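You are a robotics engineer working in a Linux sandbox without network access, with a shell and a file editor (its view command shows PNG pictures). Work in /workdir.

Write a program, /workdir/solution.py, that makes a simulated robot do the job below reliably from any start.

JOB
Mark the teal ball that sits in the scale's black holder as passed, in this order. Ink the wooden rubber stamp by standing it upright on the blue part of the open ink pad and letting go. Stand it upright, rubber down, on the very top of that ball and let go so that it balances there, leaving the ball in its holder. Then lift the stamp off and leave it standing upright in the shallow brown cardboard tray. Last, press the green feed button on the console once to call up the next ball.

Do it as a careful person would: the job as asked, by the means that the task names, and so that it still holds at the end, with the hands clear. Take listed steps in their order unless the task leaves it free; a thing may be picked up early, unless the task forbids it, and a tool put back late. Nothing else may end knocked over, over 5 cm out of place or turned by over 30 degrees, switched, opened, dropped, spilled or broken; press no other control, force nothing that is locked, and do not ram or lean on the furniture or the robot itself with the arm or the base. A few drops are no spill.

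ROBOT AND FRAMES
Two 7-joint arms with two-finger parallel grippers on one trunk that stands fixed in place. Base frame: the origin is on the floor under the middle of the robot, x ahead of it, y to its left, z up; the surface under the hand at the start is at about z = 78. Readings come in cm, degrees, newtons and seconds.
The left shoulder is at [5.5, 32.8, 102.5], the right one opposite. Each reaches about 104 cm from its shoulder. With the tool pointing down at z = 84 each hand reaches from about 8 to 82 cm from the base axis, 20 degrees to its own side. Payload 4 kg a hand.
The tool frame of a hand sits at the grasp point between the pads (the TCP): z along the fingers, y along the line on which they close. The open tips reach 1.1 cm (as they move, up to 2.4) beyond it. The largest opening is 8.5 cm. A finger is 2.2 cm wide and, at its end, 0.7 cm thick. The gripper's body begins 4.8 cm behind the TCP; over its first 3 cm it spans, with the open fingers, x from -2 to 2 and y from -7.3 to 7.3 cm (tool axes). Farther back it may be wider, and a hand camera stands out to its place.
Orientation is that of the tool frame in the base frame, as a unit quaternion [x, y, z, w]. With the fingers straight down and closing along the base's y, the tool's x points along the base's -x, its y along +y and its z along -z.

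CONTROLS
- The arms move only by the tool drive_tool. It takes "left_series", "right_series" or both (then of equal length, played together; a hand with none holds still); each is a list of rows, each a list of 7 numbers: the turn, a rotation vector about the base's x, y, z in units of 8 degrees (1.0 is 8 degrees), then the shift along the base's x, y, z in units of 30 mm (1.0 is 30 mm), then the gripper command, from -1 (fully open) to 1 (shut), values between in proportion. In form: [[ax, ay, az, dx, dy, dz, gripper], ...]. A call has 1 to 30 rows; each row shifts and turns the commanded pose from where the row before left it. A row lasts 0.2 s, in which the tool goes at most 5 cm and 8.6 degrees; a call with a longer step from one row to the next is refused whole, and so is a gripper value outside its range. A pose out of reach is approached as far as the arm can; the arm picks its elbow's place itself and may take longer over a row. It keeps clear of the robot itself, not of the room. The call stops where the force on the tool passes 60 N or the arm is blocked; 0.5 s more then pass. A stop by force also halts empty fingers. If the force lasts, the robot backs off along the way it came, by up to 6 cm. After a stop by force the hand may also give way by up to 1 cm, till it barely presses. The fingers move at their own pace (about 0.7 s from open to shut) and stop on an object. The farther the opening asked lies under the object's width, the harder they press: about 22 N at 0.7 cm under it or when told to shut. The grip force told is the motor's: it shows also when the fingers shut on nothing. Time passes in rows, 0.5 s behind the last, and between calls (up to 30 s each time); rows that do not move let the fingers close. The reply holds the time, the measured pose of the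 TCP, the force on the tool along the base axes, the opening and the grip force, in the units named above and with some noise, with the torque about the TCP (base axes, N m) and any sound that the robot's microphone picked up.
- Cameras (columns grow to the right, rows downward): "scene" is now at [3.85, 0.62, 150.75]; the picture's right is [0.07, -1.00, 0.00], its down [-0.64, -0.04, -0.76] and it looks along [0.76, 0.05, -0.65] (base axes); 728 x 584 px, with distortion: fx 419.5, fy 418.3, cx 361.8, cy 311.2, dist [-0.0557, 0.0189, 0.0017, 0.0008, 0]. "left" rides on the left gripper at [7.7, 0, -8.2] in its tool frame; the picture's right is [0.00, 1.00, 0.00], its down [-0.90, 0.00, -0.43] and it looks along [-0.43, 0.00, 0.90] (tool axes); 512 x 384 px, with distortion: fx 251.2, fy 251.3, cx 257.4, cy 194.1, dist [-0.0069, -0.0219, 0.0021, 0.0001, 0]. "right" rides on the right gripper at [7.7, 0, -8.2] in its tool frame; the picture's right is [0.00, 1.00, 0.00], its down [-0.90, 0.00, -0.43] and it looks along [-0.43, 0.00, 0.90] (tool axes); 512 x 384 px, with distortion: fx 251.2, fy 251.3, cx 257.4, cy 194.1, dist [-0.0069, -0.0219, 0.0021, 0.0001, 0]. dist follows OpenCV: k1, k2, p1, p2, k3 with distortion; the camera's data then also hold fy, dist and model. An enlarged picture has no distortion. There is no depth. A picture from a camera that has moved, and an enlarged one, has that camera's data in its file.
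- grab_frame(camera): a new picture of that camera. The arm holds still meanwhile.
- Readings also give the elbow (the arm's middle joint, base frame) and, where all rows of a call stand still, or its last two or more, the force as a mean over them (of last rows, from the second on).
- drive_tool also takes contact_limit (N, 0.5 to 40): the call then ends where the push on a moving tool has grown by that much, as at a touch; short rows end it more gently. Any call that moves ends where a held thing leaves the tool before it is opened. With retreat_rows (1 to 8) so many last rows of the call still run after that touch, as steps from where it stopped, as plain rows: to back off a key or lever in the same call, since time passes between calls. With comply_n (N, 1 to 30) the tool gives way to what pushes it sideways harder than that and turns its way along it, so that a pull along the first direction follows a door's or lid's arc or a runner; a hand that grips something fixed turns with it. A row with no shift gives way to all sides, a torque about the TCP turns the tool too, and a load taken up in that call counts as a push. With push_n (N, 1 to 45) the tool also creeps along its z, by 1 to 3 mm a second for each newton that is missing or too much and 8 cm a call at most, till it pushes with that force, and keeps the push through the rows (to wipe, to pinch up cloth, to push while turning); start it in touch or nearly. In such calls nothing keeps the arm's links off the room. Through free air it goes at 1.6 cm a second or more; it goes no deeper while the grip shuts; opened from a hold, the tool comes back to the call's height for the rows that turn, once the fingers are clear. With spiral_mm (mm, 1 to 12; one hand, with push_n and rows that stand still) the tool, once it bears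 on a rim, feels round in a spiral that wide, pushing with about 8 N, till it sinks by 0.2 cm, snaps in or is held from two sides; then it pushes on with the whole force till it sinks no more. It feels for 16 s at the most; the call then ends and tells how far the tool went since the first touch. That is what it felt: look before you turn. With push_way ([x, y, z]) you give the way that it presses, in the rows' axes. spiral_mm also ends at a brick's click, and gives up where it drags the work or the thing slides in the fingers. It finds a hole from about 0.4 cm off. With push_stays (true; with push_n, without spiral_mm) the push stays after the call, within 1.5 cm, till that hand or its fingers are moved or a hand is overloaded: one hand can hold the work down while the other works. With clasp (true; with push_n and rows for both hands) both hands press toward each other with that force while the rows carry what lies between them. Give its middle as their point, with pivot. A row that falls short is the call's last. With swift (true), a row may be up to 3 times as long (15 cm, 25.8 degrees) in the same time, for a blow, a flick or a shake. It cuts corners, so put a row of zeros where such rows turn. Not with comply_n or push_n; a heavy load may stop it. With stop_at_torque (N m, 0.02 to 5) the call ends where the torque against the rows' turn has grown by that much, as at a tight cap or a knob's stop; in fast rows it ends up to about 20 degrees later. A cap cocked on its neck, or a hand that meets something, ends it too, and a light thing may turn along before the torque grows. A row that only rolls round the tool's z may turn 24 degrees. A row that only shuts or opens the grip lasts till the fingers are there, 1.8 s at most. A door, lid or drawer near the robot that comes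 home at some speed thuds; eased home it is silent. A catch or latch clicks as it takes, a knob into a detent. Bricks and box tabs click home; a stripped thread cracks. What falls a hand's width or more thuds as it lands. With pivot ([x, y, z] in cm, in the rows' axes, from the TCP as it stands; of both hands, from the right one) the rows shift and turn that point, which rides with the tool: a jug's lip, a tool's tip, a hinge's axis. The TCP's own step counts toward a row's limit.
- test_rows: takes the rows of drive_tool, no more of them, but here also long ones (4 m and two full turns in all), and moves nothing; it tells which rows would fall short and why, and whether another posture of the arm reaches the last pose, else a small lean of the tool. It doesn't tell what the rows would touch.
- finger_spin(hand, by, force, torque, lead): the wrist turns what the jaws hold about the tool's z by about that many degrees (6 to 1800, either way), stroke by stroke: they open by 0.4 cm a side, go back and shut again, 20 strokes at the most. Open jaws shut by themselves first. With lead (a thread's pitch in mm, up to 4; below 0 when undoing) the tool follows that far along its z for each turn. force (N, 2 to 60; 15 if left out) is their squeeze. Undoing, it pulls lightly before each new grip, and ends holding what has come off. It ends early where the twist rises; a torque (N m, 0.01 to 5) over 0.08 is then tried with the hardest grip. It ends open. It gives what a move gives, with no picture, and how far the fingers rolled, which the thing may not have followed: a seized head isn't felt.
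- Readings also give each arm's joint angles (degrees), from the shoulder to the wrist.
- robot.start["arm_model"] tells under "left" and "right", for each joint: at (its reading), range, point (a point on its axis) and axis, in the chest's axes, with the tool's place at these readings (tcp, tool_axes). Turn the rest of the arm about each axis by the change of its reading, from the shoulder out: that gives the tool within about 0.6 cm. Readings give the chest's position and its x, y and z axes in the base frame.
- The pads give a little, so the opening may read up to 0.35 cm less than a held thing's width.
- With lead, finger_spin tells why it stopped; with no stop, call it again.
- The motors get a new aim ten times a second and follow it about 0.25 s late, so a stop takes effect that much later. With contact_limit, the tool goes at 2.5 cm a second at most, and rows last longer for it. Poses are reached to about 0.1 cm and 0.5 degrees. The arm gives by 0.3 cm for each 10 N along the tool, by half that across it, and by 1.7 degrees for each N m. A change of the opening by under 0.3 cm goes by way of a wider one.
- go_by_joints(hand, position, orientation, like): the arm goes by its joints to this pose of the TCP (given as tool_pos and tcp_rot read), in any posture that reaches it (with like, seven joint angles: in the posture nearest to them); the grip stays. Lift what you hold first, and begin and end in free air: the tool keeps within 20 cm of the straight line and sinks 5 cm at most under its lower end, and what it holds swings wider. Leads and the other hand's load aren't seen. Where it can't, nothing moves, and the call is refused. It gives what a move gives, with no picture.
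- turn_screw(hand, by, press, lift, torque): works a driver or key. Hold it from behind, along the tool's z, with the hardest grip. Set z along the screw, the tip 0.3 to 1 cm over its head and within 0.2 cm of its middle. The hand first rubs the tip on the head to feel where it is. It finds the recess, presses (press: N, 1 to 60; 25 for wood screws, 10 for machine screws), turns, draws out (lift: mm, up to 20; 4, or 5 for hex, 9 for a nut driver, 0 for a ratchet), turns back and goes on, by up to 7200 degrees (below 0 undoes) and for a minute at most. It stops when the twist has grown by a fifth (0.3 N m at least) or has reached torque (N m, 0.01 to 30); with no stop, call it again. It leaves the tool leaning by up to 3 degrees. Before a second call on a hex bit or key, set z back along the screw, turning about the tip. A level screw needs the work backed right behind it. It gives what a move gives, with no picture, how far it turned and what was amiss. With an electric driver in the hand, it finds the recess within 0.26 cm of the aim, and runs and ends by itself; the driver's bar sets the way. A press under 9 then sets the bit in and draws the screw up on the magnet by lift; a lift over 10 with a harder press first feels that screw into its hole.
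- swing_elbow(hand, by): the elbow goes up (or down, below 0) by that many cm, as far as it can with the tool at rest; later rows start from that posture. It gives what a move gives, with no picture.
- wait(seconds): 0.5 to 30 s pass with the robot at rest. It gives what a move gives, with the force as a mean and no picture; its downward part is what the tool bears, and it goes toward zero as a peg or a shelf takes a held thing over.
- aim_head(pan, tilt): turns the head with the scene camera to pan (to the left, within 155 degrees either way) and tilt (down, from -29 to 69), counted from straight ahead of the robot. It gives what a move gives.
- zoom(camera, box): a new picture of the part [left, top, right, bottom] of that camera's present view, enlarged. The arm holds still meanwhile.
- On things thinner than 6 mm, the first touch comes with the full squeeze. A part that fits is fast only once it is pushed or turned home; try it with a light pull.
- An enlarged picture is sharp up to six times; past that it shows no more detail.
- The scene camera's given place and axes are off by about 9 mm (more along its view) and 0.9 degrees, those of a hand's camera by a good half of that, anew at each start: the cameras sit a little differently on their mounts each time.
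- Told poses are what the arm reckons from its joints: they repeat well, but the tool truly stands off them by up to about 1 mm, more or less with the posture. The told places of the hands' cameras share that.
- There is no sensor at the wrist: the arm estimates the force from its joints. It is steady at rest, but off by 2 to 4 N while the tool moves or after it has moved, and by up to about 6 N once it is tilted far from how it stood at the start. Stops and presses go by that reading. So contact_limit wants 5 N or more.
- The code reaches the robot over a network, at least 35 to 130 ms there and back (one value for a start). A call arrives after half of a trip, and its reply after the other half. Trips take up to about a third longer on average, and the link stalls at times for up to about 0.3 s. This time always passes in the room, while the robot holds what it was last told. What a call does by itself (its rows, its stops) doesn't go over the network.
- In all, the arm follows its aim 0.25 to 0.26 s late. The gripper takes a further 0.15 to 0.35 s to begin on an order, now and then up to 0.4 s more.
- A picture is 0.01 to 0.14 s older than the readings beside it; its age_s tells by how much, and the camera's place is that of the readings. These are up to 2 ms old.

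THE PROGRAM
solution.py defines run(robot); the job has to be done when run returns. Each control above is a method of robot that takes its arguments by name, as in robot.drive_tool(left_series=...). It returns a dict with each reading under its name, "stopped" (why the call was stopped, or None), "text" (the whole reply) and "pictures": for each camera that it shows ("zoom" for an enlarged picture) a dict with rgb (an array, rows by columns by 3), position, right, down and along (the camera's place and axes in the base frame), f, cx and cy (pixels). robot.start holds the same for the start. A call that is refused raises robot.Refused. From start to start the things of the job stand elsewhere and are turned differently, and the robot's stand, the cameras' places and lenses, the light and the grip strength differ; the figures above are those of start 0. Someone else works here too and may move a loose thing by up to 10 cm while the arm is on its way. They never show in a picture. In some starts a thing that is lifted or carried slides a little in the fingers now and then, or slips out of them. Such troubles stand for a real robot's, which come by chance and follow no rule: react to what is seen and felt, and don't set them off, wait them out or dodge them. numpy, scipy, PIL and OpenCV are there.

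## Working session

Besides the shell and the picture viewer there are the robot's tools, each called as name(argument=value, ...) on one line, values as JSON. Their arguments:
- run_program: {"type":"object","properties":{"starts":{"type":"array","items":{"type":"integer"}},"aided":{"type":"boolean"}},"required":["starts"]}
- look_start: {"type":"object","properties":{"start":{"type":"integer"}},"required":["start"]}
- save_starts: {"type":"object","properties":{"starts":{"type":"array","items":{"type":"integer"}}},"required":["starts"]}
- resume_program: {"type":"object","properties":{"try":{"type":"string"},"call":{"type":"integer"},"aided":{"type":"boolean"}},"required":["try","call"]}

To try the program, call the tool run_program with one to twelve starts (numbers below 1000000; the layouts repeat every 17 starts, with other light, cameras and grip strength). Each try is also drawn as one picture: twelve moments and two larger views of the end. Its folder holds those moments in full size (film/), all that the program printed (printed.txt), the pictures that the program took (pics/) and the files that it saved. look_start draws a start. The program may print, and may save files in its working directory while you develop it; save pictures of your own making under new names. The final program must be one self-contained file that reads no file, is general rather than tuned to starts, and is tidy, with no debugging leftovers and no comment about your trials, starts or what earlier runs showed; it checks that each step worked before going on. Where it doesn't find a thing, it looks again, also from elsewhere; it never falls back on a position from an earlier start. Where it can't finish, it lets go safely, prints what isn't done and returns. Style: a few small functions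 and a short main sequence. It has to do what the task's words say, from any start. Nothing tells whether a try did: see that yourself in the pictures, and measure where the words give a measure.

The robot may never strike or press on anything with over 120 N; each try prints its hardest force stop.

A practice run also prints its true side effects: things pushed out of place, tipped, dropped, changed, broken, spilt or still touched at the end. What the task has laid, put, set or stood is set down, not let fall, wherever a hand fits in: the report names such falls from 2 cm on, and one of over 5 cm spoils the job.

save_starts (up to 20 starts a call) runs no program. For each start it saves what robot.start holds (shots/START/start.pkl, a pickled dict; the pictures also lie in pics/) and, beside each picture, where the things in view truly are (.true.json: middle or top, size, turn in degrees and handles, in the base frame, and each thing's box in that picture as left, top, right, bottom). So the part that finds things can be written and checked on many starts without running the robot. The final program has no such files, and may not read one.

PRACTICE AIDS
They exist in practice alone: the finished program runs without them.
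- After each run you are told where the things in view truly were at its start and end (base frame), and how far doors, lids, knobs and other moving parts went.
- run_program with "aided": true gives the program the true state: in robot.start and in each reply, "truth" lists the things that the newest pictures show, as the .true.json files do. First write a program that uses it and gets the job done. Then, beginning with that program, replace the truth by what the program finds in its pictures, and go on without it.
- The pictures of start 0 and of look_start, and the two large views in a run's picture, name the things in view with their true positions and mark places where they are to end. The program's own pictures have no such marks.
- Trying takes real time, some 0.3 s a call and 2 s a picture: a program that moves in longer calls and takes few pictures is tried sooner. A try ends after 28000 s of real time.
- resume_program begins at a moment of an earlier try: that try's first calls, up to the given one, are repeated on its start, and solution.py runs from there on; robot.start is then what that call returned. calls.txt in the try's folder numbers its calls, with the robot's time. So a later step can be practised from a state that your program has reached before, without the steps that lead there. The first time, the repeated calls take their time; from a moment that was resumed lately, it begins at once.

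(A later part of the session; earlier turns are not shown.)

```bash
cd /workdir; cat dev/part3.py
```

```text
# ------------------------------------------------------------------ the robot

class Cell:
    """The robot's right hand and cameras, and what they have learnt about the work cell."""

    def __init__(self, robot):
        self.robot, self.reading = robot, robot.start
        self.planner = Planner(robot.start)
        self.places = self.planner.places
        pictures = robot.start["pictures"]
        self.casts = {name: np.median(chroma(data["rgb"]), axis=(0, 1))
                      for name, data in pictures.items()}
        self.mount = inv(self.tool) @ camera_pose(pictures["right"])
        self.correction = np.eye(4)     # the hand camera's true pose in its told one
        self.sightings = []             # told camera poses, each with the ball as seen from it
        self.opening = WIDEST
        self.held = None                # the stamp's pose in the tool frame
        self.way_out = None             # where to draw back to before going elsewhere
        self.failed_grips = []

    @property
    def tool(self):
        axes = Rotation.from_quat(self.reading["right_tcp_rot"]).as_matrix()
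        return pose(self.reading["right_tool_pos"], axes)

    @property
    def joints(self):
        return np.array(self.reading["right_joint angles"])

    @property
    def ball(self):
        return self.planner.ball

    def call(self, control, **arguments):
        """Use a control of the robot, and notice if the stamp has left the fingers."""
        try:
            reply = getattr(self.robot, control)(**arguments)
        except self.robot.Refused as refusal:
            raise OutOfReach(f"{control} was refused: {refusal}") from None
        self.reading = {**self.reading, "heard": "", **reply}
        if self.held is not None and self.reading["right_width"] < 0.8:
            self.held = None
            raise Trouble("the stamp slipped out of the fingers")
        return self.reading

    def drive(self, *targets, step=2.5, **options):
        """Move the tool in straight lines through some poses, until something stops it."""
        rows = []
        for here, there in zip((self.tool, *targets), targets):
            shift = there[:3, 3] - here[:3, 3]
            swing = Rotation.from_matrix(there[:3, :3] @ here[:3, :3].T).as_rotvec(degrees=True)
            count = int(max(norm(shift) / step, norm(swing) / 4)) + 1
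            row = np.r_[swing / 8 / count, shift / 3 / count, 1 - 2 * self.opening / WIDEST]
            rows += [row.tolist()] * count
        for first in range(0, len(rows), 30):
            if self.call("drive_tool", right_series=rows[first:first + 30], **options)["stopped"]:
                break

    def feel_to(self, target):
        """Move the tool gently along a straight line that should be free."""
        self.drive(target, step=1.0, contact_limit=15)
        if norm(self.tool[:3, 3] - target[:3, 3]) > 0.8:
            raise Trouble("the hand was stopped on its way")

    def grip(self, opening):
        if opening != self.opening:
            self.opening, self.held = opening, None
            self.call("drive_tool", right_series=[[0] * 6 + [1 - 2 * opening / WIDEST]] * 2)

    def draw_back(self):
        if self.way_out is not None:
            target, self.way_out = self.way_out, None
            self.drive(target)

    def travel(self, ways):
        """Go to the beginning of the best of these ways, and give its number."""
        postures, costs = self.planner.judge(ways)
        costs += effort(postures, self.joints)
        for best in zip(*np.unravel_index(costs.argsort(axis=None)[:8], costs.shape)):
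            if costs[best] < np.inf and self.go_to(postures[best]):
                return best[0]
        raise OutOfReach("the arm cannot get there")

    def go_to(self, posture):
        """Go to a posture along a clear route; says whether there is one."""
        self.draw_back()
        load = None
        if self.held is not None:
            load, self.places[STAMP.name] = apply(self.held, UP), None
        route = self.planner.route(self.joints, posture, load)
        try:
            for waypoint in route:
                self.swing(waypoint)
        except OutOfReach:
            return False
        return len(route) > 0

    def swing(self, goal):
        """Go to a posture by the joints, in steps short enough to follow the planned line."""
        start = self.joints
        count = int(np.ceil((abs(goal - start).max() - 0.5) / 45))
        for joints in np.linspace(start, goal, count + 1)[1:]:
            *_, position, axes = self.planner.forward(joints)
            reply = self.call("go_by_joints", hand="right", position=position.tolist(),
                              orientation=Rotation.from_matrix(axes).as_quat().tolist(),
                              like=joints.tolist())
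            if reply["stopped"]:
                raise Trouble("the arm was stopped on its way")

    def window(self, point, radius):
        """The part of the hand camera's view that takes in a radius round a point."""
        lens = self.robot.start["pictures"]["right"]
        size = np.array(lens["rgb"].shape[1::-1])
        x, y, z = apply(inv(self.tool @ self.mount), point)
        half = size / 2 * np.clip(2 * lens["f"] * radius / z / size[1], 0.25, 0.98)
        middle = (lens["cx"], lens["cy"]) + lens["f"] * np.array([x, y]) / z
        middle = np.clip(middle, half + 1, size - half - 1)
        return np.r_[middle - half, middle + half].round().astype(int).tolist()

    def look(self, point=None, radius=0, past_stamp=True):
        """A picture from the hand, enlarged round a point if one is given."""
        if point is None:
            data = self.call("grab_frame", camera="right")["pictures"]["right"]
        else:
            reply = self.call("zoom", camera="right", box=self.window(point, radius))
            data = reply["pictures"]["zoom"]
        picture = Picture(data, self.casts["right"], self.correction)
        picture.hidden |= picture.draw(finger_parts(self.reading["right_width"]), self.tool)
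        stamp = self.places.get(STAMP.name) if self.held is None else self.tool @ self.held
        if past_stamp and stamp is not None:
            picture.hidden |= grown(picture.draw(STAMP.parts, stamp), 8)
        return picture

    def look_from_head(self):
        reply = self.call("grab_frame", camera="scene")
        return Picture(reply["pictures"]["scene"], self.casts["scene"])

    def hover_over(self, point):
        """Take the hand's camera to a place, not always the same, with a good view of a point."""
        headings = self.planner.bearing(point) + self.planner.random.uniform(-90, 90, 12)
        self.travel([[viewpoint(point, pointing(heading, pitch), 40)]
                     for heading in headings for pitch in (45, 55, 65)])

    def find(self, name, detector, radius):
        """Search the bench with both cameras until an enlarged view from above shows the thing."""
        for point, view in product((None, *SEARCH_POINTS), (self.look, self.look_from_head)):
            with suppress(OutOfReach):
                if point is not None and view == self.look:
                    self.hover_over(self.ball + point)
                score, place = detector(view())
                for hopeful, sure in ((0.45, 0.78), (0.55, 0.75), (0.6, 0.68)):
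                    if score > hopeful:
                        aim = place[:3, 3]
                        self.hover_over(aim)
                        score, place = detector(self.look(aim, radius))
                        if score > sure and norm(place[:3, 3] - aim) < 0.75 * radius:
                            return self.note(name, place)
        raise Trouble(f"the {name} is not to be seen", weight=5)

    def note(self, name, place):
        """Remember where the hand's camera has just seen a thing, or that it has not."""
        if name == STAMP.name and place is not None:
            place = self.planner.grounded(place, (self.tool @ self.mount)[:3, 3])
        self.places[name] = place
        return place

    def place_of(self, thing):
        """Where a thing was last seen; if that is not known, it is searched for."""
        if self.places.get(thing.name) is None:
            self.find(thing.name, lambda view: detect(view, thing, self.ball), 2 * thing.size + 2)
        return self.places[thing.name]

    def follow(self, thing):
        """Look whether a thing is still about where it was; gives its pose or None.

        The pad is small enough for the hand to cover it; it is then checked later.
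        """
        before = self.places[thing.name]
        picture = self.look(apply(before, 4 * UP), 6, False) if thing is STAMP else self.look()
        score, place = seek(picture, thing, [before], grid(thing.size / 2))
        body = picture.draw(thing.parts[:1], before)
        uncovered = ((body | picture.masks[thing.colour]) & ~picture.hidden).sum()
        if thing is not PAD or score > 0.8 or uncovered > 0.5 * body.sum():
            self.note(thing.name, place if score > 0.55 else None)
        return self.places[thing.name]

    def sight_ball(self, reach):
        """Measure the ball, and refine its place and the camera's from all such sightings."""
        picture = self.look(self.ball, BALL_RADIUS + reach + 1)
        found = measure_ball(picture, self.ball, reach)
        if found is None:
            return False
        told = picture.pose @ inv(self.correction)
        self.sightings.append((told, apply(inv(picture.pose), found)))

        def misfit(x):
            seen = [apply(told @ nudge(x[:6]), ball * (1 + x[6])) for told, ball in self.sightings]
            return np.r_[np.ravel(seen - x[7:]) / 0.06, x[:6] / 0.4, x[6] / 0.003]

        x = least_squares(misfit, np.r_[np.zeros(7), found]).x
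        self.correction, self.planner.ball = nudge(x[:6]), x[7:]
        return True

    def check_hold(self):
        """Measure how the stamp has slid across the line of sight, or swung about its knob."""
        stamp, axes = self.tool @ self.held, self.tool[:3, :3] @ turn("y", -43)
        picture = self.look(apply(stamp, 4 * UP), 5.5, past_stamp=False)
        knob, slides = pose(middle_of(STAMP, stamp), axes), grid(2, axes * (1, 0.1, 0))
        swings = [knob @ pose(rotation=turn("y", s)) @ inv(knob) @ stamp for s in range(-90, 91, 6)]
        slid = seek(picture, HELD_STAMP, [stamp], slides, axes)
        swung = seek(picture, HELD_STAMP, swings, slides, axes)
        score, place = slid if slid.score > min(swung.score - 0.12, 0.75) else swung
        if score > 0.6:
            self.held = inv(self.tool) @ place


# ------------------------------------------------------------ handling the stamp

def grip_costs(cell, stamp):
    """The grips on a stamp, the postures that each can begin in, and what these would cost."""
    grips, planner = grips_on(stamp), cell.planner
    starts, costs = planner.judge([way_in(tool) + way_up(tool) for tool, _ in grips])
    for cost, (tool, opening) in zip(costs, grips):
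        tips = box((-1.1, 0, 1.1), np.linspace(-1, 1, 9) * (opening / 2 + 0.7), (0, 2.1))
        cost += 2000 * max(0.3 - planner.distances(apply(tool, tips))[:, 1:].min(), 0)
        cost += 500 * sum(norm(tool - failed) < 0.7 for failed in cell.failed_grips)
        cost += 300 * abs(tool[:3, 1] @ stamp[:3, 2])
    return grips, starts, np.where(costs < 1500, costs, np.inf)


def ways_down(spots, held):
    return [way_down(spot @ inv(held)) for spot in spots]


def choose_grip(cell, spots):
    """A grip on the stamp with its posture, if possible one that can stand it on a spot."""
    stamp, planner = cell.place_of(STAMP), cell.planner
    grips, starts, costs = grip_costs(cell, stamp)
    costs += effort(starts, cell.joints) / 3
    aims = [spots, *planner.refuges()]
    for i in np.flatnonzero(costs.min(axis=1) < np.inf):
        for regrips, targets in enumerate(aims):
            ends, setting = planner.judge(ways_down(targets, inv(grips[i][0]) @ stamp))
            if setting.min() < np.inf:
                break
        costs[i] += (setting + effort(starts[i, :, None, None], ends)).min(axis=(1, 2))
        costs[i] += 400 * regrips
    best = np.unravel_index(costs.argmin(), costs.shape)
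    return (*grips[best[0]], starts[best]) if costs[best] < np.inf else None


def drag_cost(cell, stamp, shift):
    """How hard the stamp would be to grip after a shift; infinite if the way is not clear."""
    spine = apply(stamp, SPINE) + np.linspace(0, shift, 25)[:, None]
    room = np.dstack([cell.planner.distances(spine)[..., 1:] - SPINE_RADIUS,
                      -box_distance(spine - cell.ball, *FREE_BENCH) - 8]).min(axis=1)
    intrusion = (np.minimum(room[0], 0) - room).max()
    if intrusion > 0.4:
        return np.inf
    gripping = min(grip_costs(cell, shifted(stamp, shift))[2].min(), 2000)
    away = norm(spine[-1, 0] - cell.ball - SEARCH_POINTS[0])
    return gripping + 1000 * max(intrusion, 0) + 10 * (norm(shift) + away)


def reach_top(cell, stamp, shift):
    """Go above the stamp's knob, or else its block; gives the tool's pose for touching it."""
    block = apply(stamp, STAMP.parts[-1])
    ridge = block[block[:, 2] > block[:, 2].max() - 0.6].mean(axis=0)
    for top in (apply(stamp, 6.3 * UP) + 1.3 * UP, ridge):
        tools = [pose(top, pointing(heading, pitch)) @ pose((0.8, 0, -FINGER_REACH))
                 for heading in range(0, 360, 15) for pitch in (25, 40, 55, 70, 85)]
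        ways = [way_in(tool) + way_in(shifted(tool, shift))[::-1] for tool in tools]
        with suppress(OutOfReach):
            return tools[cell.travel(ways)]
    raise Trouble("the stamp lies where the fingers cannot touch it", weight=3)


def drag_clear(cell):
    """Rest the fingertips on the stamp and draw it to where it can be gripped."""
    stamp, cell.places[STAMP.name] = cell.place_of(STAMP), None
    shifts = turn("z", cell.planner.random.uniform(0, 360, (80, 1)))[:, 0]
    shifts *= cell.planner.random.uniform(4, 11, (80, 1))
    shift = min(shifts, key=lambda shift: drag_cost(cell, stamp, shift))
    if drag_cost(cell, stamp, shift) == np.inf:
        raise Trouble("the stamp lies where the hand cannot take it", weight=4)
    tool = reach_top(cell, stamp, shift)
    cell.way_out = cell.tool
    cell.grip(1.5)
    cell.feel_to(shifted(tool, 1.2 * UP))
    cell.drive(shifted(tool, -UP), step=0.1, contact_limit=6)
    pressing = shifted(cell.tool, -0.25 * UP)
    cell.drive(pressing, shifted(pressing, shift), step=0.5, contact_limit=20)
    cell.drive(shifted(cell.tool, UP), entry(cell.tool))
    cell.way_out = None
    cell.grip(OPEN)


def close_in(cell, tool, opening, posture):
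    """Bring the open fingers round the stamp while watching it; says whether that worked."""
    cell.failed_grips.append(tool)
    if not cell.go_to(posture):
        return False
    grip = inv(cell.places[STAMP.name]) @ tool
    for distance in (4, 0):
        stamp = cell.follow(STAMP)
        if stamp is None or norm((stamp @ grip - tool)[:3, 3]) > 2.5:
            cell.draw_back()
            return False
        target = pose((stamp @ grip)[:3, 3], tool[:3, :3])
        cell.way_out, cell.opening = entry(target), OPEN if distance else opening
        cell.feel_to(entry(target, distance))
    return True


def pick_up(cell, spots):
    """Take the stamp from wherever it stands or lies, to stand it on one of the spots."""
    for _ in range(5):
        choice = choose_grip(cell, spots)
        if choice is None:
            drag_clear(cell)
        elif close_in(cell, *choice):
            break
    else:
        raise Trouble("the fingers did not get round the stamp", weight=3)
    cell.grip(SHUT)
    if not 1.1 < cell.reading["right_width"] < 3.5:
        if cell.tool[2, 3] < HOLDER_HEIGHT:     # on the bench, it can be searched for afresh
            cell.places[STAMP.name] = None
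        raise Trouble("the fingers did not close on the stamp's handle")
    cell.held = inv(cell.tool) @ cell.places[STAMP.name]
    cell.failed_grips, cell.way_out = [], None
    cell.drive(*way_up(cell.tool))
    cell.check_hold()


def carry(cell, spots):
    """Carry the stamp to just above the best of these spots, and give that spot."""
    ways = ways_down(spots, cell.held)
    best = cell.travel(ways)
    cell.way_out, cell.places[STAMP.name] = cell.tool, spots[best]
    cell.drive(*ways[best][1:-2])
    return spots[best]


def set_down(cell, spot):
    """Lower the stamp on to a spot until it touches, let go and draw back."""
    cell.check_hold()
    target = spot @ inv(cell.held)
    if tilt(inv(target) @ cell.tool) > 15:
        raise Trouble("the stamp has swung in the fingers")
    cell.drive(shifted(target, 0.7 * UP), step=0.5, contact_limit=10)
    for _ in range(2):
        cell.drive(shifted(target, -6 * UP), step=0.1, contact_limit=5)
        if cell.tool[2, 3] < target[2, 3] + 0.4:
            break
    cell.places[STAMP.name] = cell.tool @ cell.held
    cell.way_out = entry(cell.tool)
    cell.grip(OPEN)
    cell.draw_back()
    cell.call("wait", seconds=1.5)


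def standing_stamp(cell, where):
    stamp = cell.follow(STAMP)
    if stamp is None or tilt(stamp) > 8:
        raise Trouble(f"the stamp is not standing {where}")
    return stamp


def stand_on(cell, thing, angles, reach):
    """Stand the stamp on the pad or in the tray, wherever that is by then, and check it."""
    pick_up(cell, spots_on(cell.place_of(thing), angles))
    for _ in range(4):
        base = cell.place_of(thing)
        spot = carry(cell, spots_on(base, angles))
        found = cell.follow(thing)
        if found is not None and norm((found - base)[:3, 3]) < 2:
            break
    else:
        raise Trouble(f"the {thing.name} does not stay in its place")
    set_down(cell, found @ inv(base) @ spot)
    stamp = standing_stamp(cell, f"on the {thing.name}")
    cell.follow(thing)
    foot = apply(inv(cell.place_of(thing)) @ stamp, STAMP.parts[-1])
    if (abs(foot[:, :2]) > reach).any():
        raise Trouble(f"the stamp is not wholly on the {thing.name}")


def free_hand(cell):
    """Put a stamp that is still held on a free part of the bench, and open the hand."""
    if cell.held is not None:
        for spots in cell.planner.refuges():
            if cell.planner.judge(ways_down(spots, cell.held))[1].min() < np.inf:
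                break
        set_down(cell, carry(cell, spots))
    cell.grip(max(cell.opening, min(cell.reading["right_width"] + 2, OPEN)))
    cell.draw_back()
    cell.grip(OPEN)


# ------------------------------------------------------------------ the steps

def get_ready(cell):
    """Find the ball, park the left arm and bring the right one inside the guard."""
    for pan in (None, -25, 25, 0):
        if pan is not None:
            cell.call("aim_head", pan=pan, tilt=35)
        cell.planner.ball = detect_ball(cell.look_from_head())
        if cell.ball is not None:
            break
    else:
        raise Trouble("the teal ball is not to be seen")
    shift = (PARKED - np.array(cell.reading["left_tool_pos"])) / 3 / 15
    cell.call("drive_tool", left_series=[[0, 0, 0, *shift.tolist(), -1]] * 15)
    post = cell.ball + STATION[0].mean(axis=0)
    if cell.tool[1, 3] < post[1]:
        cell.drive(shifted(cell.tool, (post[0] - 19 - cell.tool[0, 3], 0, 0)))


def calibrate(cell):
    """View the ball from several sides, which fixes both its place and the camera's."""
    for heading, pitch, roll, distance in BALL_VIEWS:
        bearing = cell.planner.bearing(cell.ball) + heading
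        cell.travel([[viewpoint(cell.ball, pointing(bearing + h, p, roll), distance)]
                     for h in (0, -8, 8) for p in (pitch, 0.7 * pitch + 6)])
        if not cell.sightings:
            found = detect_ball(cell.look())
            cell.planner.ball = cell.ball if found is None else found
        cell.sight_ball(1.5)
    if len(cell.sightings) < 3:
        raise Trouble("the ball's outline could not be measured")


def ink_stamp(cell):
    cell.place_of(TRAY)
    stand_on(cell, PAD, (0, 12, -12, 180, 192, 168), PAD_REACH)


def mark_ball(cell):
    spots = spots_on(pose(cell.ball + BALL_RADIUS * UP))
    pick_up(cell, spots)
    set_down(cell, carry(cell, spots))
    if norm((standing_stamp(cell, "on the ball") - spots[0])[:2, 3]) > 1:
        raise Trouble("the stamp is not on the very top of the ball")


def stow_stamp(cell):
    stand_on(cell, TRAY, range(0, 360, 15), TRAY_REACH)


def press_feed(cell):
    button = cell.find("feed button", detect_button, 12)[:3, 3]
    bearing = cell.planner.bearing(button)
    tools = [pose(button, pointing(bearing + heading, pitch)) @ pose((1.1, 0, -FINGER_REACH))
             for heading in range(-60, 1, 10) for pitch in (45, 55)]
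    tool = tools[cell.travel([way_in(tool) for tool in tools])]
    before = cell.look()
    found = detect_button(before).place
    if found is not None:
        tool = shifted(tool, found[:3, 3] - button)
    cell.way_out = cell.tool
    cell.grip(SHUT)
    cell.feel_to(shifted(tool, UP))
    cell.drive(shifted(tool, -UP), step=0.08, contact_limit=14)
    clicked = "click" in cell.reading["heard"]
    cell.drive(shifted(tool, 2 * UP))
    cell.draw_back()
    cell.grip(OPEN)
    lit, now = before.masks["green"], cell.look().masks["green"]
    if not clicked and (now & ~grown(lit, 3)).sum() < 0.05 * lit.sum():
        raise Trouble("the feeder did not answer the button")


def run(robot):
    steps = [get_ready, calibrate, ink_stamp, mark_ball, stow_stamp, press_feed]
    cell, done, patience = Cell(robot), 0, PATIENCE
    while done < len(steps) and patience > 0:
        try:
            free_hand(cell)
            steps[done](cell)
            done += 1
        except Trouble as trouble:
            print(f"{steps[done].__name__}: {trouble}")
            patience -= trouble.weight
            if steps[done] is mark_ball:    # fresh ink for the next attempt
                done -= 1
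    with suppress(Trouble):
        free_hand(cell)
    for step in steps[max(done, 2):]:
        print("Not done:", step.__name__.replace("_", " "))
```

```bash
cd /workdir; cat dev/part2.py
```

```text
# ------------------------------------------------------------------- planning

def spin(axis, angles):
    """Turns about one axis, for an array of angles of any shape."""
    return turn(axis, np.reshape(angles, (-1, 1))).reshape(np.shape(angles) + (3, 3))


def link_axes(joints):
    """The axes of the arm's seven links, for any number of postures."""
    angles = np.moveaxis(joints * (1, 1, -1, 1, -1, 1, -1), -1, 0)
    return list(accumulate(map(spin, "zyzyzyz", angles), np.matmul))


class Planner:
    """The right arm's kinematics, and postures and routes that keep it clear of the room."""

    def __init__(self, start):
        model = start["arm_model"]["right"]
        points = np.array(model["point"] + [model["tcp"]]) + start["chest position"]
        axes = link_axes(np.array(model["at"]))
        self.shoulder = np.r_[points[0, :2], points[1, 2]]
        links = np.diff([self.shoulder, *points[[2, 3, 5, 7]]], axis=0)
        self.links = [link @ axes[i] for i, link in zip((1, 2, 3, 6), links)]
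        self.limits = np.array(model["range"]).T
        self.ball = None
        self.places = {}                # where the things were last seen, by name
        self.random = np.random.default_rng(0)

    def bearing(self, point):
        return np.degrees(np.arctan2(*(point - self.shoulder)[1::-1]))

    def forward(self, joints):
        """Elbow, wrist, tool position and tool axes."""
        axes = link_axes(joints)
        elbow = self.shoulder + axes[1] @ self.links[0] + axes[2] @ self.links[1]
        wrist = elbow + axes[3] @ self.links[2]
        return elbow, wrist, wrist + axes[6] @ self.links[3], axes[6] * (-1, -1, 1)

    def postures(self, tools):
        """Joint angles for tool poses: three places of the elbow, two flips of the wrist."""
        hand = tools[..., :3, :3] * (-1, -1, 1)
        reach = tools[..., :3, 3] - hand @ self.links[3] - self.shoulder
        bends, found = np.arange(180.0, -1, -1), []
        for swivel in (-30, 0, 30):
            arm = self.links[1] + spin("y", bends) @ self.links[2]
            arm = self.links[0] + arm @ spin("z", swivel)
            x, y, z, bend = (np.interp(norm(reach, axis=-1), norm(arm, axis=1), values)
                             for values in (*arm.T, bends))
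            out = np.sqrt(np.maximum((reach[..., :2] ** 2).sum(axis=-1) - y ** 2, 0))
            first = np.degrees(np.arctan2(reach[..., 1], reach[..., 0]) - np.arctan2(y, out))
            second = np.degrees(np.arctan2(out, reach[..., 2]) - np.arctan2(x, z))
            joints = np.stack([first, second, swivel + 0 * bend, bend * (out > 0), x, x, x], -1)
            rest = link_axes(joints)[3].swapaxes(-1, -2) @ hand
            joints[..., 4] = -np.degrees(np.arctan2(rest[..., 1, 2], rest[..., 0, 2]))
            joints[..., 5] = np.degrees(np.arccos(np.clip(rest[..., 2, 2], -1, 1)))
            joints[..., 6] = -np.degrees(np.arctan2(rest[..., 2, 1], -rest[..., 2, 0]))
            found += [joints, joints * (1, 1, 1, 1, 1, -1, 1) + (0, 0, 0, 0, 180, 0, 180)]
        return (np.array(found) + 180) % 360 - 180

    def supports(self, points):
        """How far points lie from each thing that the stamp may rest on."""
        found = [points[..., 2] - BENCH, norm(points - self.ball, axis=-1) - BALL_RADIUS]
        for thing in (PAD, TRAY):
            if self.places.get(thing.name) is not None:
                local = apply(inv(self.places[thing.name]), points)
                found.append(np.min([box_distance(local, *b) for b in thing.bulk], axis=0))
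        return found

    def distances(self, points):
        """How far points lie from each obstacle, of which the bench is the first."""
        fixed = [box_distance(points, *corners) for corners in (*ROBOT, *(STATION + self.ball))]
        return np.stack(self.supports(points) + fixed, axis=-1)

    def grounded(self, stamp, eye):
        """A stamp's pose, drawn along the line of sight until it is out of what it rests on."""
        way, points = eye - stamp[:3, 3], np.vstack([np.zeros(3), *STAMP.parts])
        for _ in range(3):
            depth = -np.min(self.supports(apply(stamp, points)))
            stamp = shifted(stamp, max(depth, 0) * way / norm(way))
        return stamp

    def gaps(self, joints, spheres=HAND):
        """The arm's distance from each obstacle."""
        elbow, wrist, tcp, axes = (a[..., None, :] for a in self.forward(joints))
        centres = np.concatenate([
            self.shoulder + np.array([[0.5], [0.75], [1.0]]) * (elbow - self.shoulder),
            elbow + np.array([[0.25], [0.5], [0.75]]) * (wrist - elbow),
            tcp + spheres[:, :3] @ axes[..., 0, :].swapaxes(-1, -2)], axis=-2)
        radii = np.r_[5.2, 5.2, 7.5, 5, 4.8, 4.8, spheres[:, 3]]
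        return (self.distances(centres) - radii[:, None]).min(axis=-2)

    def judge(self, ways):
        """For each way, a row of tool poses, the postures it can begin in and their costs."""
        joints = self.postures(np.array(ways)).swapaxes(0, 1)
        slack = np.concatenate([joints - self.limits[0], self.limits[1] - joints,
                                abs(joints[..., [3, 5]]) - 12], axis=-1).min(axis=2) / 4
        good = (slack.min(axis=-1) > 0.7) & (np.ptp(joints, axis=2).max(axis=-1) < 90)
        room = np.c_[self.gaps(joints[good]).min(axis=1), slack[good]]
        costs = np.full(good.shape, np.inf)
        costs[good] = np.where(room < 0.7, np.inf, np.maximum(7 - room, 0) ** 2).sum(axis=-1)
        return joints[:, :, 0], costs

    def route(self, start, goal, load):
        """Postures from start to goal that stay clear, if any; a load goes the shortest way."""
        spheres = HAND if load is None else np.vstack([HAND, (*load, 2)])
        shares = np.linspace(0, 1, 31)[:, None]
        straight = start + shares * (goal - start)
        bulge = np.minimum(1, np.minimum(shares, 1 - shares) * 3)
        first, last = self.gaps(straight[[0, -1]], spheres) - 0.3
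        enough = np.r_[13 if load is None else 3, np.full(len(first) - 1, 4 if load is None else 3)]
        wanted = np.minimum(np.minimum(first + 15 * shares, last + 15 * (1 - shares)), enough)
        detours = np.zeros((1, 7))
        for spread in (30, 30, 20, 20, 10, 10, 5, 5, 2, 0):
            routes = np.clip(straight + detours[:, None] * bulge, *self.limits)
            gaps = self.gaps(routes, spheres)
            costs = np.maximum(wanted - gaps, 0).max(axis=-1).sum(axis=-1)
            costs += norm(detours, axis=1) / 10
            if load is not None:
                legs = np.diff(self.forward(routes)[2], axis=1)
                costs += (norm(legs, axis=2).sum(axis=1) - norm(legs.sum(axis=1), axis=1)) / 3
            best = costs.argmin()
            if costs[best] < 0.5:
                break
            steps = self.random.normal(size=(120, 7)) * (self.random.random((120, 7)) < 0.5)
            steps *= self.random.random((120, 1))
            detours = detours[best] + spread * np.vstack([np.zeros(7), steps])
        if (gaps[best] < np.minimum(wanted - 1.5, wanted / 2)).any():
            return []
        return routes[best, [10, 20, 30] if norm(detours[best]) > 2 else [30]]

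    def refuges(self):
        """Ways to stand the stamp where there is most room, lay it ready for raising, or lay it."""
        points = box(range(-27, -16, 2), range(4, 31, 2), (0,)) + (*self.ball[:2], BENCH)
        point = points[self.distances(points)[:, 1:].min(axis=1).argmax()]
        lying = [shifted(side, (point - apply(side, 3 * UP)) * (1, 1, 0))
                 for rest in LYING for side in spots_on(rest, (0, 180))]
        raising = [pose(apply(side, 6.5 * UP) + UP, pointing(heading_of(side) + 180, 58, 180))
                   for side in lying]
        costs = self.judge([way_in(tool) for tool in raising])[1].min(axis=1)
        ready = [lying[i] for i in np.flatnonzero(costs <= costs.min() + 60)]
        return spots_on(pose(point)), ready, lying


def spots_on(base, angles=range(0, 360, 15)):
    return [base @ pose(rotation=turn("z", angle)) for angle in angles]


def effort(postures, others):
    """A cost for going from one posture to another."""
    return abs(postures - others).max(axis=-1) / 8


def entry(tool, distance=10):
    """Where the tool stands before it closes in on a pose, and after it has left it."""
    way = tool[:3, 2] - UP
    return shifted(tool, -distance * way / norm(way))


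def way_in(tool):
    return [entry(tool), entry(tool, 5), tool]


def way_down(tool):
    """The way of a hand that sets the stamp down and draws back; on the ball, from beside it."""
    return way_up(tool)[::-1] + [tool, entry(tool)]


def way_up(tool):
    """The way of a hand that has taken the stamp: up, and from the ball also to the side."""
    if tool[2, 3] < HOLDER_HEIGHT:
        return [shifted(tool, 4.5 * UP)]
    return [shifted(tool, 1.5 * UP), shifted(tool, 1.5 * UP + BESIDE_BALL)]


def viewpoint(point, axes, distance):
    """The tool pose from which the hand's camera sees a point above the fingers."""
    return pose(point - axes @ (np.array([7.7, 0, -8.2]) + distance * SIGHT_LINE), axes)


def grips_on(stamp):
    """Tool poses that can take the stamp, each with the opening to close in with."""
    if tilt(stamp) < 45:
        return [(stamp @ pose(KNOB_HEIGHT * UP, pointing(heading, pitch)), OPEN)
                for heading in range(0, 360, 15) for pitch in (20, 27, 45, 60, 75, 90)]
    downward = np.degrees(np.arctan2(-stamp[2, 1], -stamp[2, 0]))
    holds, grips = LYING_HOLDS + (BLOCK_HOLDS if abs(stamp[2, 1]) < 0.3 else []), []
    for (height, skew, lean, opening), roll in product(holds, (0, 180)):
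        tool = stamp @ pose(height * UP, turn("ZX", (downward, skew)) @ pointing(0, lean, roll))
        # Hold back far enough for the fingertips to stay off whatever the stamp lies on.
        back = 2.25 - (1.25 - 1.1 * abs(tool[2, 0])) / max(-tool[2, 2], 0.1)
        if back < 1.7:
            grips.append((tool @ pose(-back * UP), opening))
    return grips
```

```bash
cd /workdir; sed -n 1,200p dev/part1.py
```

```text
"""Ink the stamp, balance it on the ball, stand it in the tray, press FEED.

The right arm does the work. Lengths are in cm and angles in degrees; a pose is
a 4 x 4 matrix, in the base frame unless its name says otherwise.
"""
from collections import namedtuple
from contextlib import suppress
from itertools import accumulate, product

import cv2
import numpy as np
from numpy.linalg import inv, norm
from scipy.ndimage import map_coordinates
from scipy.optimize import least_squares
from scipy.spatial.transform import Rotation

UP = np.array([0.0, 0.0, 1.0])
PATIENCE = 15

# Sizes of the things and of the hand.
BENCH = 78.0
BALL_RADIUS, HOLDER_HEIGHT = 11.0, BENCH + 35
PAD_TOP, PAD_REACH = BENCH + 1.4, (5.0, 3.1)
TRAY_FLOOR, TRAY_REACH = BENCH + 0.4, (12.0, 12.0)
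BUTTON_TOP, BUTTON_WIDTH, BUTTON_SPACING = BENCH + 6.3, 1.8, 4.7
KNOB_HEIGHT = 5.7
SPINE, SPINE_RADIUS = [(0, 0, 3.5), (0, 0, 6.1), (0, 0, 1), (-1.7, 0, 1), (1.7, 0, 1)], 1.3
WIDEST, OPEN, NARROW, SHUT = 8.5, 5.4, 3.6, 0.0
FINGER_REACH = 2.4
SIGHT_LINE = np.array([-0.27, 0, 0.96])

# What the arm must keep clear of, as boxes. The station's are measured from the ball's middle,
# and so are the free part of the bench and the points at which a search looks.
ROBOT = np.array([
    [(-8, -4, 0), (2, 4, 150)],                     # mast
    [(-8, -9, 142), (7, 9, 165)],                   # head
    [(-5, 26, 0), (12, 90, 150)],                   # parked left arm
    [(0, 52, 0), (31, 90, 150)],
])
STATION = np.array([
    [(-37.5, -17.0, -120), (-33.0, -13.0, 100)],    # guard post
    [(-35.0, -17.0, -120), (100.0, -13.3, 100)],    # guard pane
    [(-5.2, -10.5, -120), (100.0, 9.7, -19)],       # scale
    [(-7.5, -10.5, -120), (0.0, 1.0, -30)],         # its display
    [(-7.5, -7.5, -19), (100.0, 7.5, -7)],          # ball holder
    [(0.0, 0.0, 11), (0.0, 0.0, 18)],               # a stamp on the ball
    [(-7.8, 14.0, -120), (100.0, 90.0, -29)],       # console and tools
    [(1.0, 15.0, -120), (5.0, 20.0, -25.5)],        # emergency stop
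    [(-5.0, 40.5, -120), (-1.5, 44.5, -27)],        # main switch
    [(20.0, -17.0, -120), (100.0, 90.0, 100)],      # ball feeder
])
FREE_BENCH = np.array([(-42, -13, -50), (-2, 85, 0)])
SEARCH_POINTS = [(-23, 12, -35), (-25, 48, -35), (-14, 24, -35), (-28, 0, -35), (-14, 2, -35)]
BESIDE_BALL = np.array([-14, 10, 0])
PARKED = (22, 68, 118)

# Spheres that cover the hand and the wrist, in the tool frame: middle and radius.
HAND = np.array([
    (0, 3.3, -1.5, 1.2), (0, -3.3, -1.5, 1.2), (0, 4.6, -6, 2.2), (0, -4.6, -6, 2.2),
    (0, 0, -10, 4.2), (0, 0, -15, 4.6), (0, 0, -21, 4.7), (0, 0, -26, 4.7), (0, 0, -31, 6),
    (7.7, 0, -9.5, 3), (5.5, 3, -16, 2.5), (5.5, -3, -16, 2.5),
])

# Ways to take a lying stamp by its knob or its neck, or by its block if that stands on end:
# how far up the stamp, the fingers' skew and lean, and their opening.
LYING_HOLDS = [*product([6.3], (0, -30, 30), (-55, -45, -30, -15, 0, 18, 25, 35, 45, 55), [4.8]),
               *product([3.2], [0], (-12, 0, 12), [NARROW])]
BLOCK_HOLDS = [*product([0.95], (0, -12, 12), (-80, -68, -55, -35), [4.6])]

# Views of the ball for calibration: heading from the ball's bearing, pitch, roll, distance.
BALL_VIEWS = [(-20, 35, 0, 42), (-15, 25, -50, 42), (-50, 20, -50, 30),
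              (-35, 5, 50, 30), (-15, 50, 50, 30)]


class Trouble(Exception):
    """A step did not work out; its weight tells how much of the patience that uses up."""

    def __init__(self, text, weight=1):
        super().__init__(text)
        self.weight = weight


class OutOfReach(Trouble):
    """The arm has no way to where it should go."""


# ------------------------------------------------------------------ geometry

def pose(position=(0, 0, 0), rotation=np.eye(3)):
    result = np.eye(4)
    result[:3, :3], result[:3, 3] = rotation, position
    return result


def turn(axes, angles):
    return Rotation.from_euler(axes, angles, degrees=True).as_matrix()


def nudge(change):
    """The pose of a shift and a rotation vector, six numbers in all."""
    return pose(change[:3], Rotation.from_rotvec(change[3:], degrees=True).as_matrix())


def apply(frame, points):
    return np.asarray(points) @ frame[:3, :3].T + frame[:3, 3]


def shifted(frame, offset):
    return pose(offset) @ frame


def pointing(heading, pitch, roll=0):
    """Tool axes for fingers that point pitch degrees below the level, camera on top."""
    return turn("ZYZ", (heading, 90 + pitch, 180 + roll))


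def tilt(frame):
    return np.degrees(np.arccos(np.clip(frame[2, 2], -1, 1)))


def heading_of(frame):
    return np.degrees(np.arctan2(frame[1, 2], frame[0, 2]))


def box(xs, ys, zs):
    return np.array(list(product(xs, ys, zs)), float)


def box_distance(points, low, high):
    """How far points lie outside a box; below zero inside it."""
    beyond = np.maximum(low - points, points - high)
    return norm(np.maximum(beyond, 0), axis=-1) + np.minimum(beyond.max(axis=-1), 0)


def grid(reach, axes=np.eye(3)):
    """Shifts along the first two of some axes."""
    return box(*[np.linspace(-reach, reach, 17)] * 2, (0,)) @ axes.T


def turned(*profile):
    """Corner points of a round body, from (height, radius) pairs."""
    angles = np.radians(np.arange(0, 360, 12))
    return np.array([(r * np.cos(a), r * np.sin(a), z) for z, r in profile for a in angles])


# -------------------------------------------------------------------- vision

def resting(parts, attitudes, headings):
    """Poses in which a body touches the bench, from pairs of tilt and roll."""
    turns = [turn("ZYZ", (heading, *attitude)) for attitude in attitudes for heading in headings]
    return [pose((BENCH + 0.2 - (np.vstack(parts) @ axes[2]).min()) * UP, axes) for axes in turns]


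# A thing is a union of convex parts, of which the first shows its colour. Its size is about its
# radius, its rests are the ways it can stand or lie on the bench, its play is how far a fit may
# stray from a guess (three shifts, three turns), and its bulk are the boxes to keep clear of.
Thing = namedtuple("Thing", "name colour size parts rests play bulk")
STAMP_PARTS = [turned((4.0, 0.6), (5.5, 1.42), (6.57, 1.52), (7.4, 0.94)),
               turned((1.7, 0.8), (4.0, 0.6)), box((-2.91, 2.91), (-1.41, 1.41), (0.15, 1.73))]
STANDING = resting(STAMP_PARTS, [(0, 0)], range(0, 180, 15))
LYING = resting(STAMP_PARTS, [(89, 90), (105, 0)], range(0, 360, 15))
LEANING = resting(STAMP_PARTS, product(range(25, 170, 20), range(0, 180, 45)), range(0, 360, 20))
STAMP = Thing("stamp", "brown", 4, STAMP_PARTS, STANDING + LYING, (1, 1, 0.7, 6, 6, 20), [])
PAD = Thing(
    "ink pad", "blue", 5,
    [box((-5.15, 5.15), (-3.2, 3.2), (0,)), box((-5.45, 5.45), (3.8, 10.85), (-1.4, -0.8))],
    [pose((0, 0, PAD_TOP), turn("z", angle)) for angle in range(0, 360, 10)],
    (2, 2, 0.03, 0.1, 0.1, 30),
    [[(-5.5, -3.6, -5), (5.5, 3.6, 0)], [(-5.5, 3.6, -5), (5.5, 10.9, -0.8)]])
TRAY = Thing(
    "tray", "brown", 12, [box((-12.7, 12.7), (-12.7, 12.7), (-0.4, 3.6))],
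    [pose((0, 0, TRAY_FLOOR), turn("z", angle)) for angle in range(0, 90, 6)],
    (2, 2, 0.03, 0.1, 0.1, 30),
    [[(-12.7, -12.7, -5), (12.7, 12.7, 0)],
     *([(side, -12.7, -5), (side + 0.5, 12.7, 3.6)] for side in (-12.7, 12.2)),
     *([(-12.7, side, -5), (12.7, side + 0.5, 3.6)] for side in (-12.7, 12.2))])
HELD_STAMP = STAMP._replace(play=(0.8, 0.2, 0.1, 2, 10, 2))

# A pose found in a picture, and how much the picture looks like the thing there, up to 1.
Match = namedtuple("Match", "score place")
NO_MATCH = Match(0, None)


def chroma(rgb):
    """Per pixel, how much redder than blue and how much greener than both it is."""
    r, g, b = np.log(blurred(rgb, 0.7) + 8).transpose(2, 0, 1)
    return np.dstack([r - b, g - (r + b) / 2])


def blurred(image, pixels):
    return cv2.GaussianBlur(image.astype(np.float32), (0, 0), pixels)


def grown(mask, pixels):
    return cv2.dilate(mask.astype(np.uint8), np.ones((2 * pixels + 1,) * 2, np.uint8)) > 0


def pixels_of(mask):
    return np.argwhere(mask)[:, ::-1].astype(float)
```

```bash
cd /workdir; cat dev/lg.sh; cat dev/debug.py | head -120; cat dev/lab3.py; cat dev/build.sh; cat runs/028_start17/printed.txt | head -40
```

```text
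# usage: lg.sh run from to
awk -v a=$2 -v b=$3 '{n=($1==">>")?$2:$1; if (n+0==n) cur=n+0; if (cur>=a && cur<=b) print}' runs/$1/log.txt | sed -e 's/  */ /g; s/\[ /[/g; s/stopped in row.*/STOP/' | cut -c1-${4:-150}


# ---- DEBUG HOOKS (dev build only)
np.set_printoptions(precision=2, suppress=True, linewidth=220)
import time as _time
_call, _seek, _like, _sight, _run = Cell.call, seek, likeness, Cell.sight_ball, run
_S = {"n": 0, "truth": {}, "scores": [], "cell": None}
def yaw(frame): return np.degrees(np.arctan2(frame[1, 0], frame[0, 0]))
def _dcall(self, control, **a):
    _S["n"] += 1; _S["cell"] = self
    try:
        return _call(self, control, **a)
    finally:
        r = self.reading; _S["tool"] = self.tool; _S["cast"] = self.casts["right"]
        for t in reversed(r.get("truth") or []): _S["truth"][t["name"]] = t
        if control not in ("grab_frame", "zoom"):
            g = self.planner.gaps(self.joints) if self.ball is not None else np.zeros(1)
            ex = ("like", int(abs(self.joints - a["like"]).max())) if "like" in a else (a.get("contact_limit", ""),)
            print(_S["n"], control[:5], r["time"], self.tool[:3, 3], self.joints.round().astype(int), "gap %.1f@%d" % (g.min(), g.argmin()), "F", r["right_wrist_force"], "w", r["right_width"], *ex, r["stopped"] or "", r.get("heard", ""))
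Cell.call = _dcall
def _err(name, f):
    key = {"stamp": "rubber stamp", "ink pad": "ink pad", "tray": "box lid"}[name]
    t = _S["truth"].get(key)
    if f is None or t is None: return ""
    if name == "stamp": return "err %s yaw %.0f/%s tilt %s" % (apply(f, 3.7 * UP) - t["centre"], yaw(f), t.get("yaw"), t.get("tilt"))
    return "err %s yaw %.0f/%s" % (f[:2, 3] - t["top"][:2], yaw(f), t.get("yaw"))
def seek(picture, thing, guesses, shifts, axes=np.eye(3), in_view=0.2):
    t0 = _time.process_time()
    m = _seek(picture, thing, guesses, shifts, axes, in_view)
    s, l = m; f = l if s > 0.55 else None; least = 0
    kind = "held" if thing is HELD_STAMP else "detect" if in_view > 0.8 else "track"
    if kind == "held" and len(guesses) > 1: kind = "swing"
    if len(guesses) == len(LEANING) and shifts.max() == 2: kind = "lean"
    print("   ", _S["n"], kind, thing.name, "%.2f" % s, "" if l is None else "at %s d %s tilt %.1f" % (l[:3, 3], (l - guesses[len(guesses) // 2])[:3, 3] if in_view < 0.8 else "", tilt(l)), _err(thing.name, l), "cpu %.1f" % (_time.process_time() - t0))
    if kind == "swing": return m
    import pickle, zlib
    c = _S["cell"]
    open("trk_%03d_%s.pkz" % (_S["n"], kind), "wb").write(zlib.compress(pickle.dumps(dict(rgb=picture.rgb, lens=picture.lens, pose=picture.pose, hidden=picture.hidden, masks=picture.masks, cast=_S.get("cast"), guesses=guesses, shifts=shifts, axes=axes, in_view=in_view, least=least, kind=kind, thing=thing.name, truth=dict(_S["truth"]), tool=_S.get("tool"), found=f, ball=c.ball)), 1))
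    im = picture.rgb[:, :, ::-1].copy(); im[picture.hidden] //= 2
    if l is not None:
        for q in picture.project(apply(l, outline(picture, thing, l)[0])):
            cv2.circle(im, tuple(np.clip(np.round(q), -999, 9999).astype(int).tolist()), 1, (0, 255, 0) if f is not None else (0, 0, 255), -1)
    cv2.putText(im, "%s %s %.2f" % (kind, thing.name, s), (5, 36), 0, 0.5, (0, 255, 255))
    cv2.imwrite("dbg_%03d%s.jpg" % (_S["n"], "L" * (kind == "lean")), im)
    return m
def _dsight(self, reach):
    ok = _sight(self, reach); t = _S["truth"].get("soccer ball")
    c = self.correction
    print("   ", _S["n"], "ball", ok, self.ball, "" if t is None else self.ball - t["centre"], "corr", c[:3, 3], Rotation.from_matrix(c[:3, :3]).as_rotvec(degrees=True),
          "res", np.array([norm(apply(a @ c, b) - self.ball) for a, b in self.sightings]))
    return ok
Cell.sight_ball = _dsight
_button = detect_button
def detect_button(picture):
    m = _button(picture); f = m.place; t = _S["truth"].get("feed button")
    print("   ", _S["n"], "button", None if f is None else f[:3, 3], "" if f is None or t is None else f[:3, 3] - t["handles"][0])
    return m
_choose = choose_grip
def choose_grip(cell, spots):
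    t0 = _time.process_time(); ch = _choose(cell, spots)
    if ch is None: print("   ", _S["n"], "no grip"); return None
    tool, opening, posture = ch; z = tool[:3, 2]
    print("   ", _S["n"], "grip heading %.0f pitch %.0f" % (np.degrees(np.arctan2(z[1], z[0])), -np.degrees(np.arcsin(z[2]))), "x_z %.2f" % tool[2, 0], "in stamp", (inv(cell.places["stamp"]) @ tool)[:3, 3], opening, "cpu %.1f" % (_time.process_time() - t0))
    return tool, opening, posture
def _named(f):
    def g(cell, *a, **k):
        print("  >>", _S["n"], f.__name__); return f(cell, *a, **k)
    g.__name__ = f.__name__
    return g
for _n in "get_ready calibrate ink_stamp mark_ball stow_stamp press_feed free_hand pick_up carry set_down drag_clear".split():
    globals()[_n] = _named(globals()[_n])
def run(robot):
    import io, sys
    for cam in ("scene", "right"):
        if cam not in robot.start.setdefault("pictures", {}): robot.start["pictures"][cam] = robot.grab_frame(camera=cam)["pictures"][cam]
    t = _time.process_time(); out = sys.stdout; sys.stdout = buf = io.StringIO()
    try:
        _run(robot)
    finally:
        sys.stdout = out; open("log.txt", "w").write(buf.getvalue())
        print("\n".join(l[:150] for l in buf.getvalue().splitlines() if l and not l[0].isdigit() and l[0] != " "))
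        print("cpu %.0f" % (_time.process_time() - t))


# ---- MOVED-THING TEST (dev build only): the test falsifies the belief right after a thing was found
_M = {"done": {}, "rng": None}
_find = Cell.find
def _lfind(self, name, detector, radius):
    place = _find(self, name, detector, radius)
    if _M["rng"] is None: _M["rng"] = np.random.default_rng(int(abs(self.ball.sum()) * 1e6) % 2**31)
    r = _M["rng"]
    if name == "feed button" or _M["done"].get(name, 0) >= 1: return place
    _M["done"][name] = _M["done"].get(name, 0) + 1
    for _ in range(200):
        d = turn("z", r.uniform(0, 360))[0] * r.uniform(2, 10); a = r.uniform(-35, 35) * (r.random() < 0.6)
        new = shifted(place @ pose(rotation=turn("z", a)), d)
        rel = new[:3, 3] - self.ball
        if rel[0] < -35 or rel[0] > (-21 if name == "tray" else -14) or rel[1] < -7: continue
        if all(norm((new - p)[:2, 3]) > (19 if "tray" in (n, name) else 10) for n, p in self.places.items() if n != name and p is not None): break
    print("TEST", name, "believed off by", d.round(1), round(a))
    self.places[name] = new
    return new
Cell.find = _lfind
cd /workdir/dev
cat part1.py part2.py part3.py > core.py
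if [ "$1" = final ]; then cp core.py ../solution.py; elif [ "$1" = lab ]; then cat core.py debug.py lab2.py > ../solution.py; else cat core.py debug.py > ../solution.py; fi
python3 -c "import ast;ast.parse(open('../solution.py').read())" && wc -l ../solution.py
TEST release at [-18.  42.   0.]
ink_stamp: the stamp slipped (test)
TEST release at [-18.  47.   0.]
ink_stamp: the stamp slipped (test)
TEST release at [-18.  52.   0.]
ink_stamp: the stamp slipped (test)
TEST release at [-11.  36.   0.]
ink_stamp: the stamp slipped (test)
ink_stamp: the fingers did not get round the stamp
ink_stamp: the fingers did not get round the stamp
ink_stamp: the fingers did not get round the stamp
ink_stamp: the fingers did not get round the stamp
ink_stamp: the fingers did not get round the stamp
ink_stamp: the fingers did not get round the stamp
ink_stamp: the fingers did not get round the stamp
Not done: ink stamp
Not done: mark ball
Not done: stow stamp
Not done: press feed
cpu 257
```

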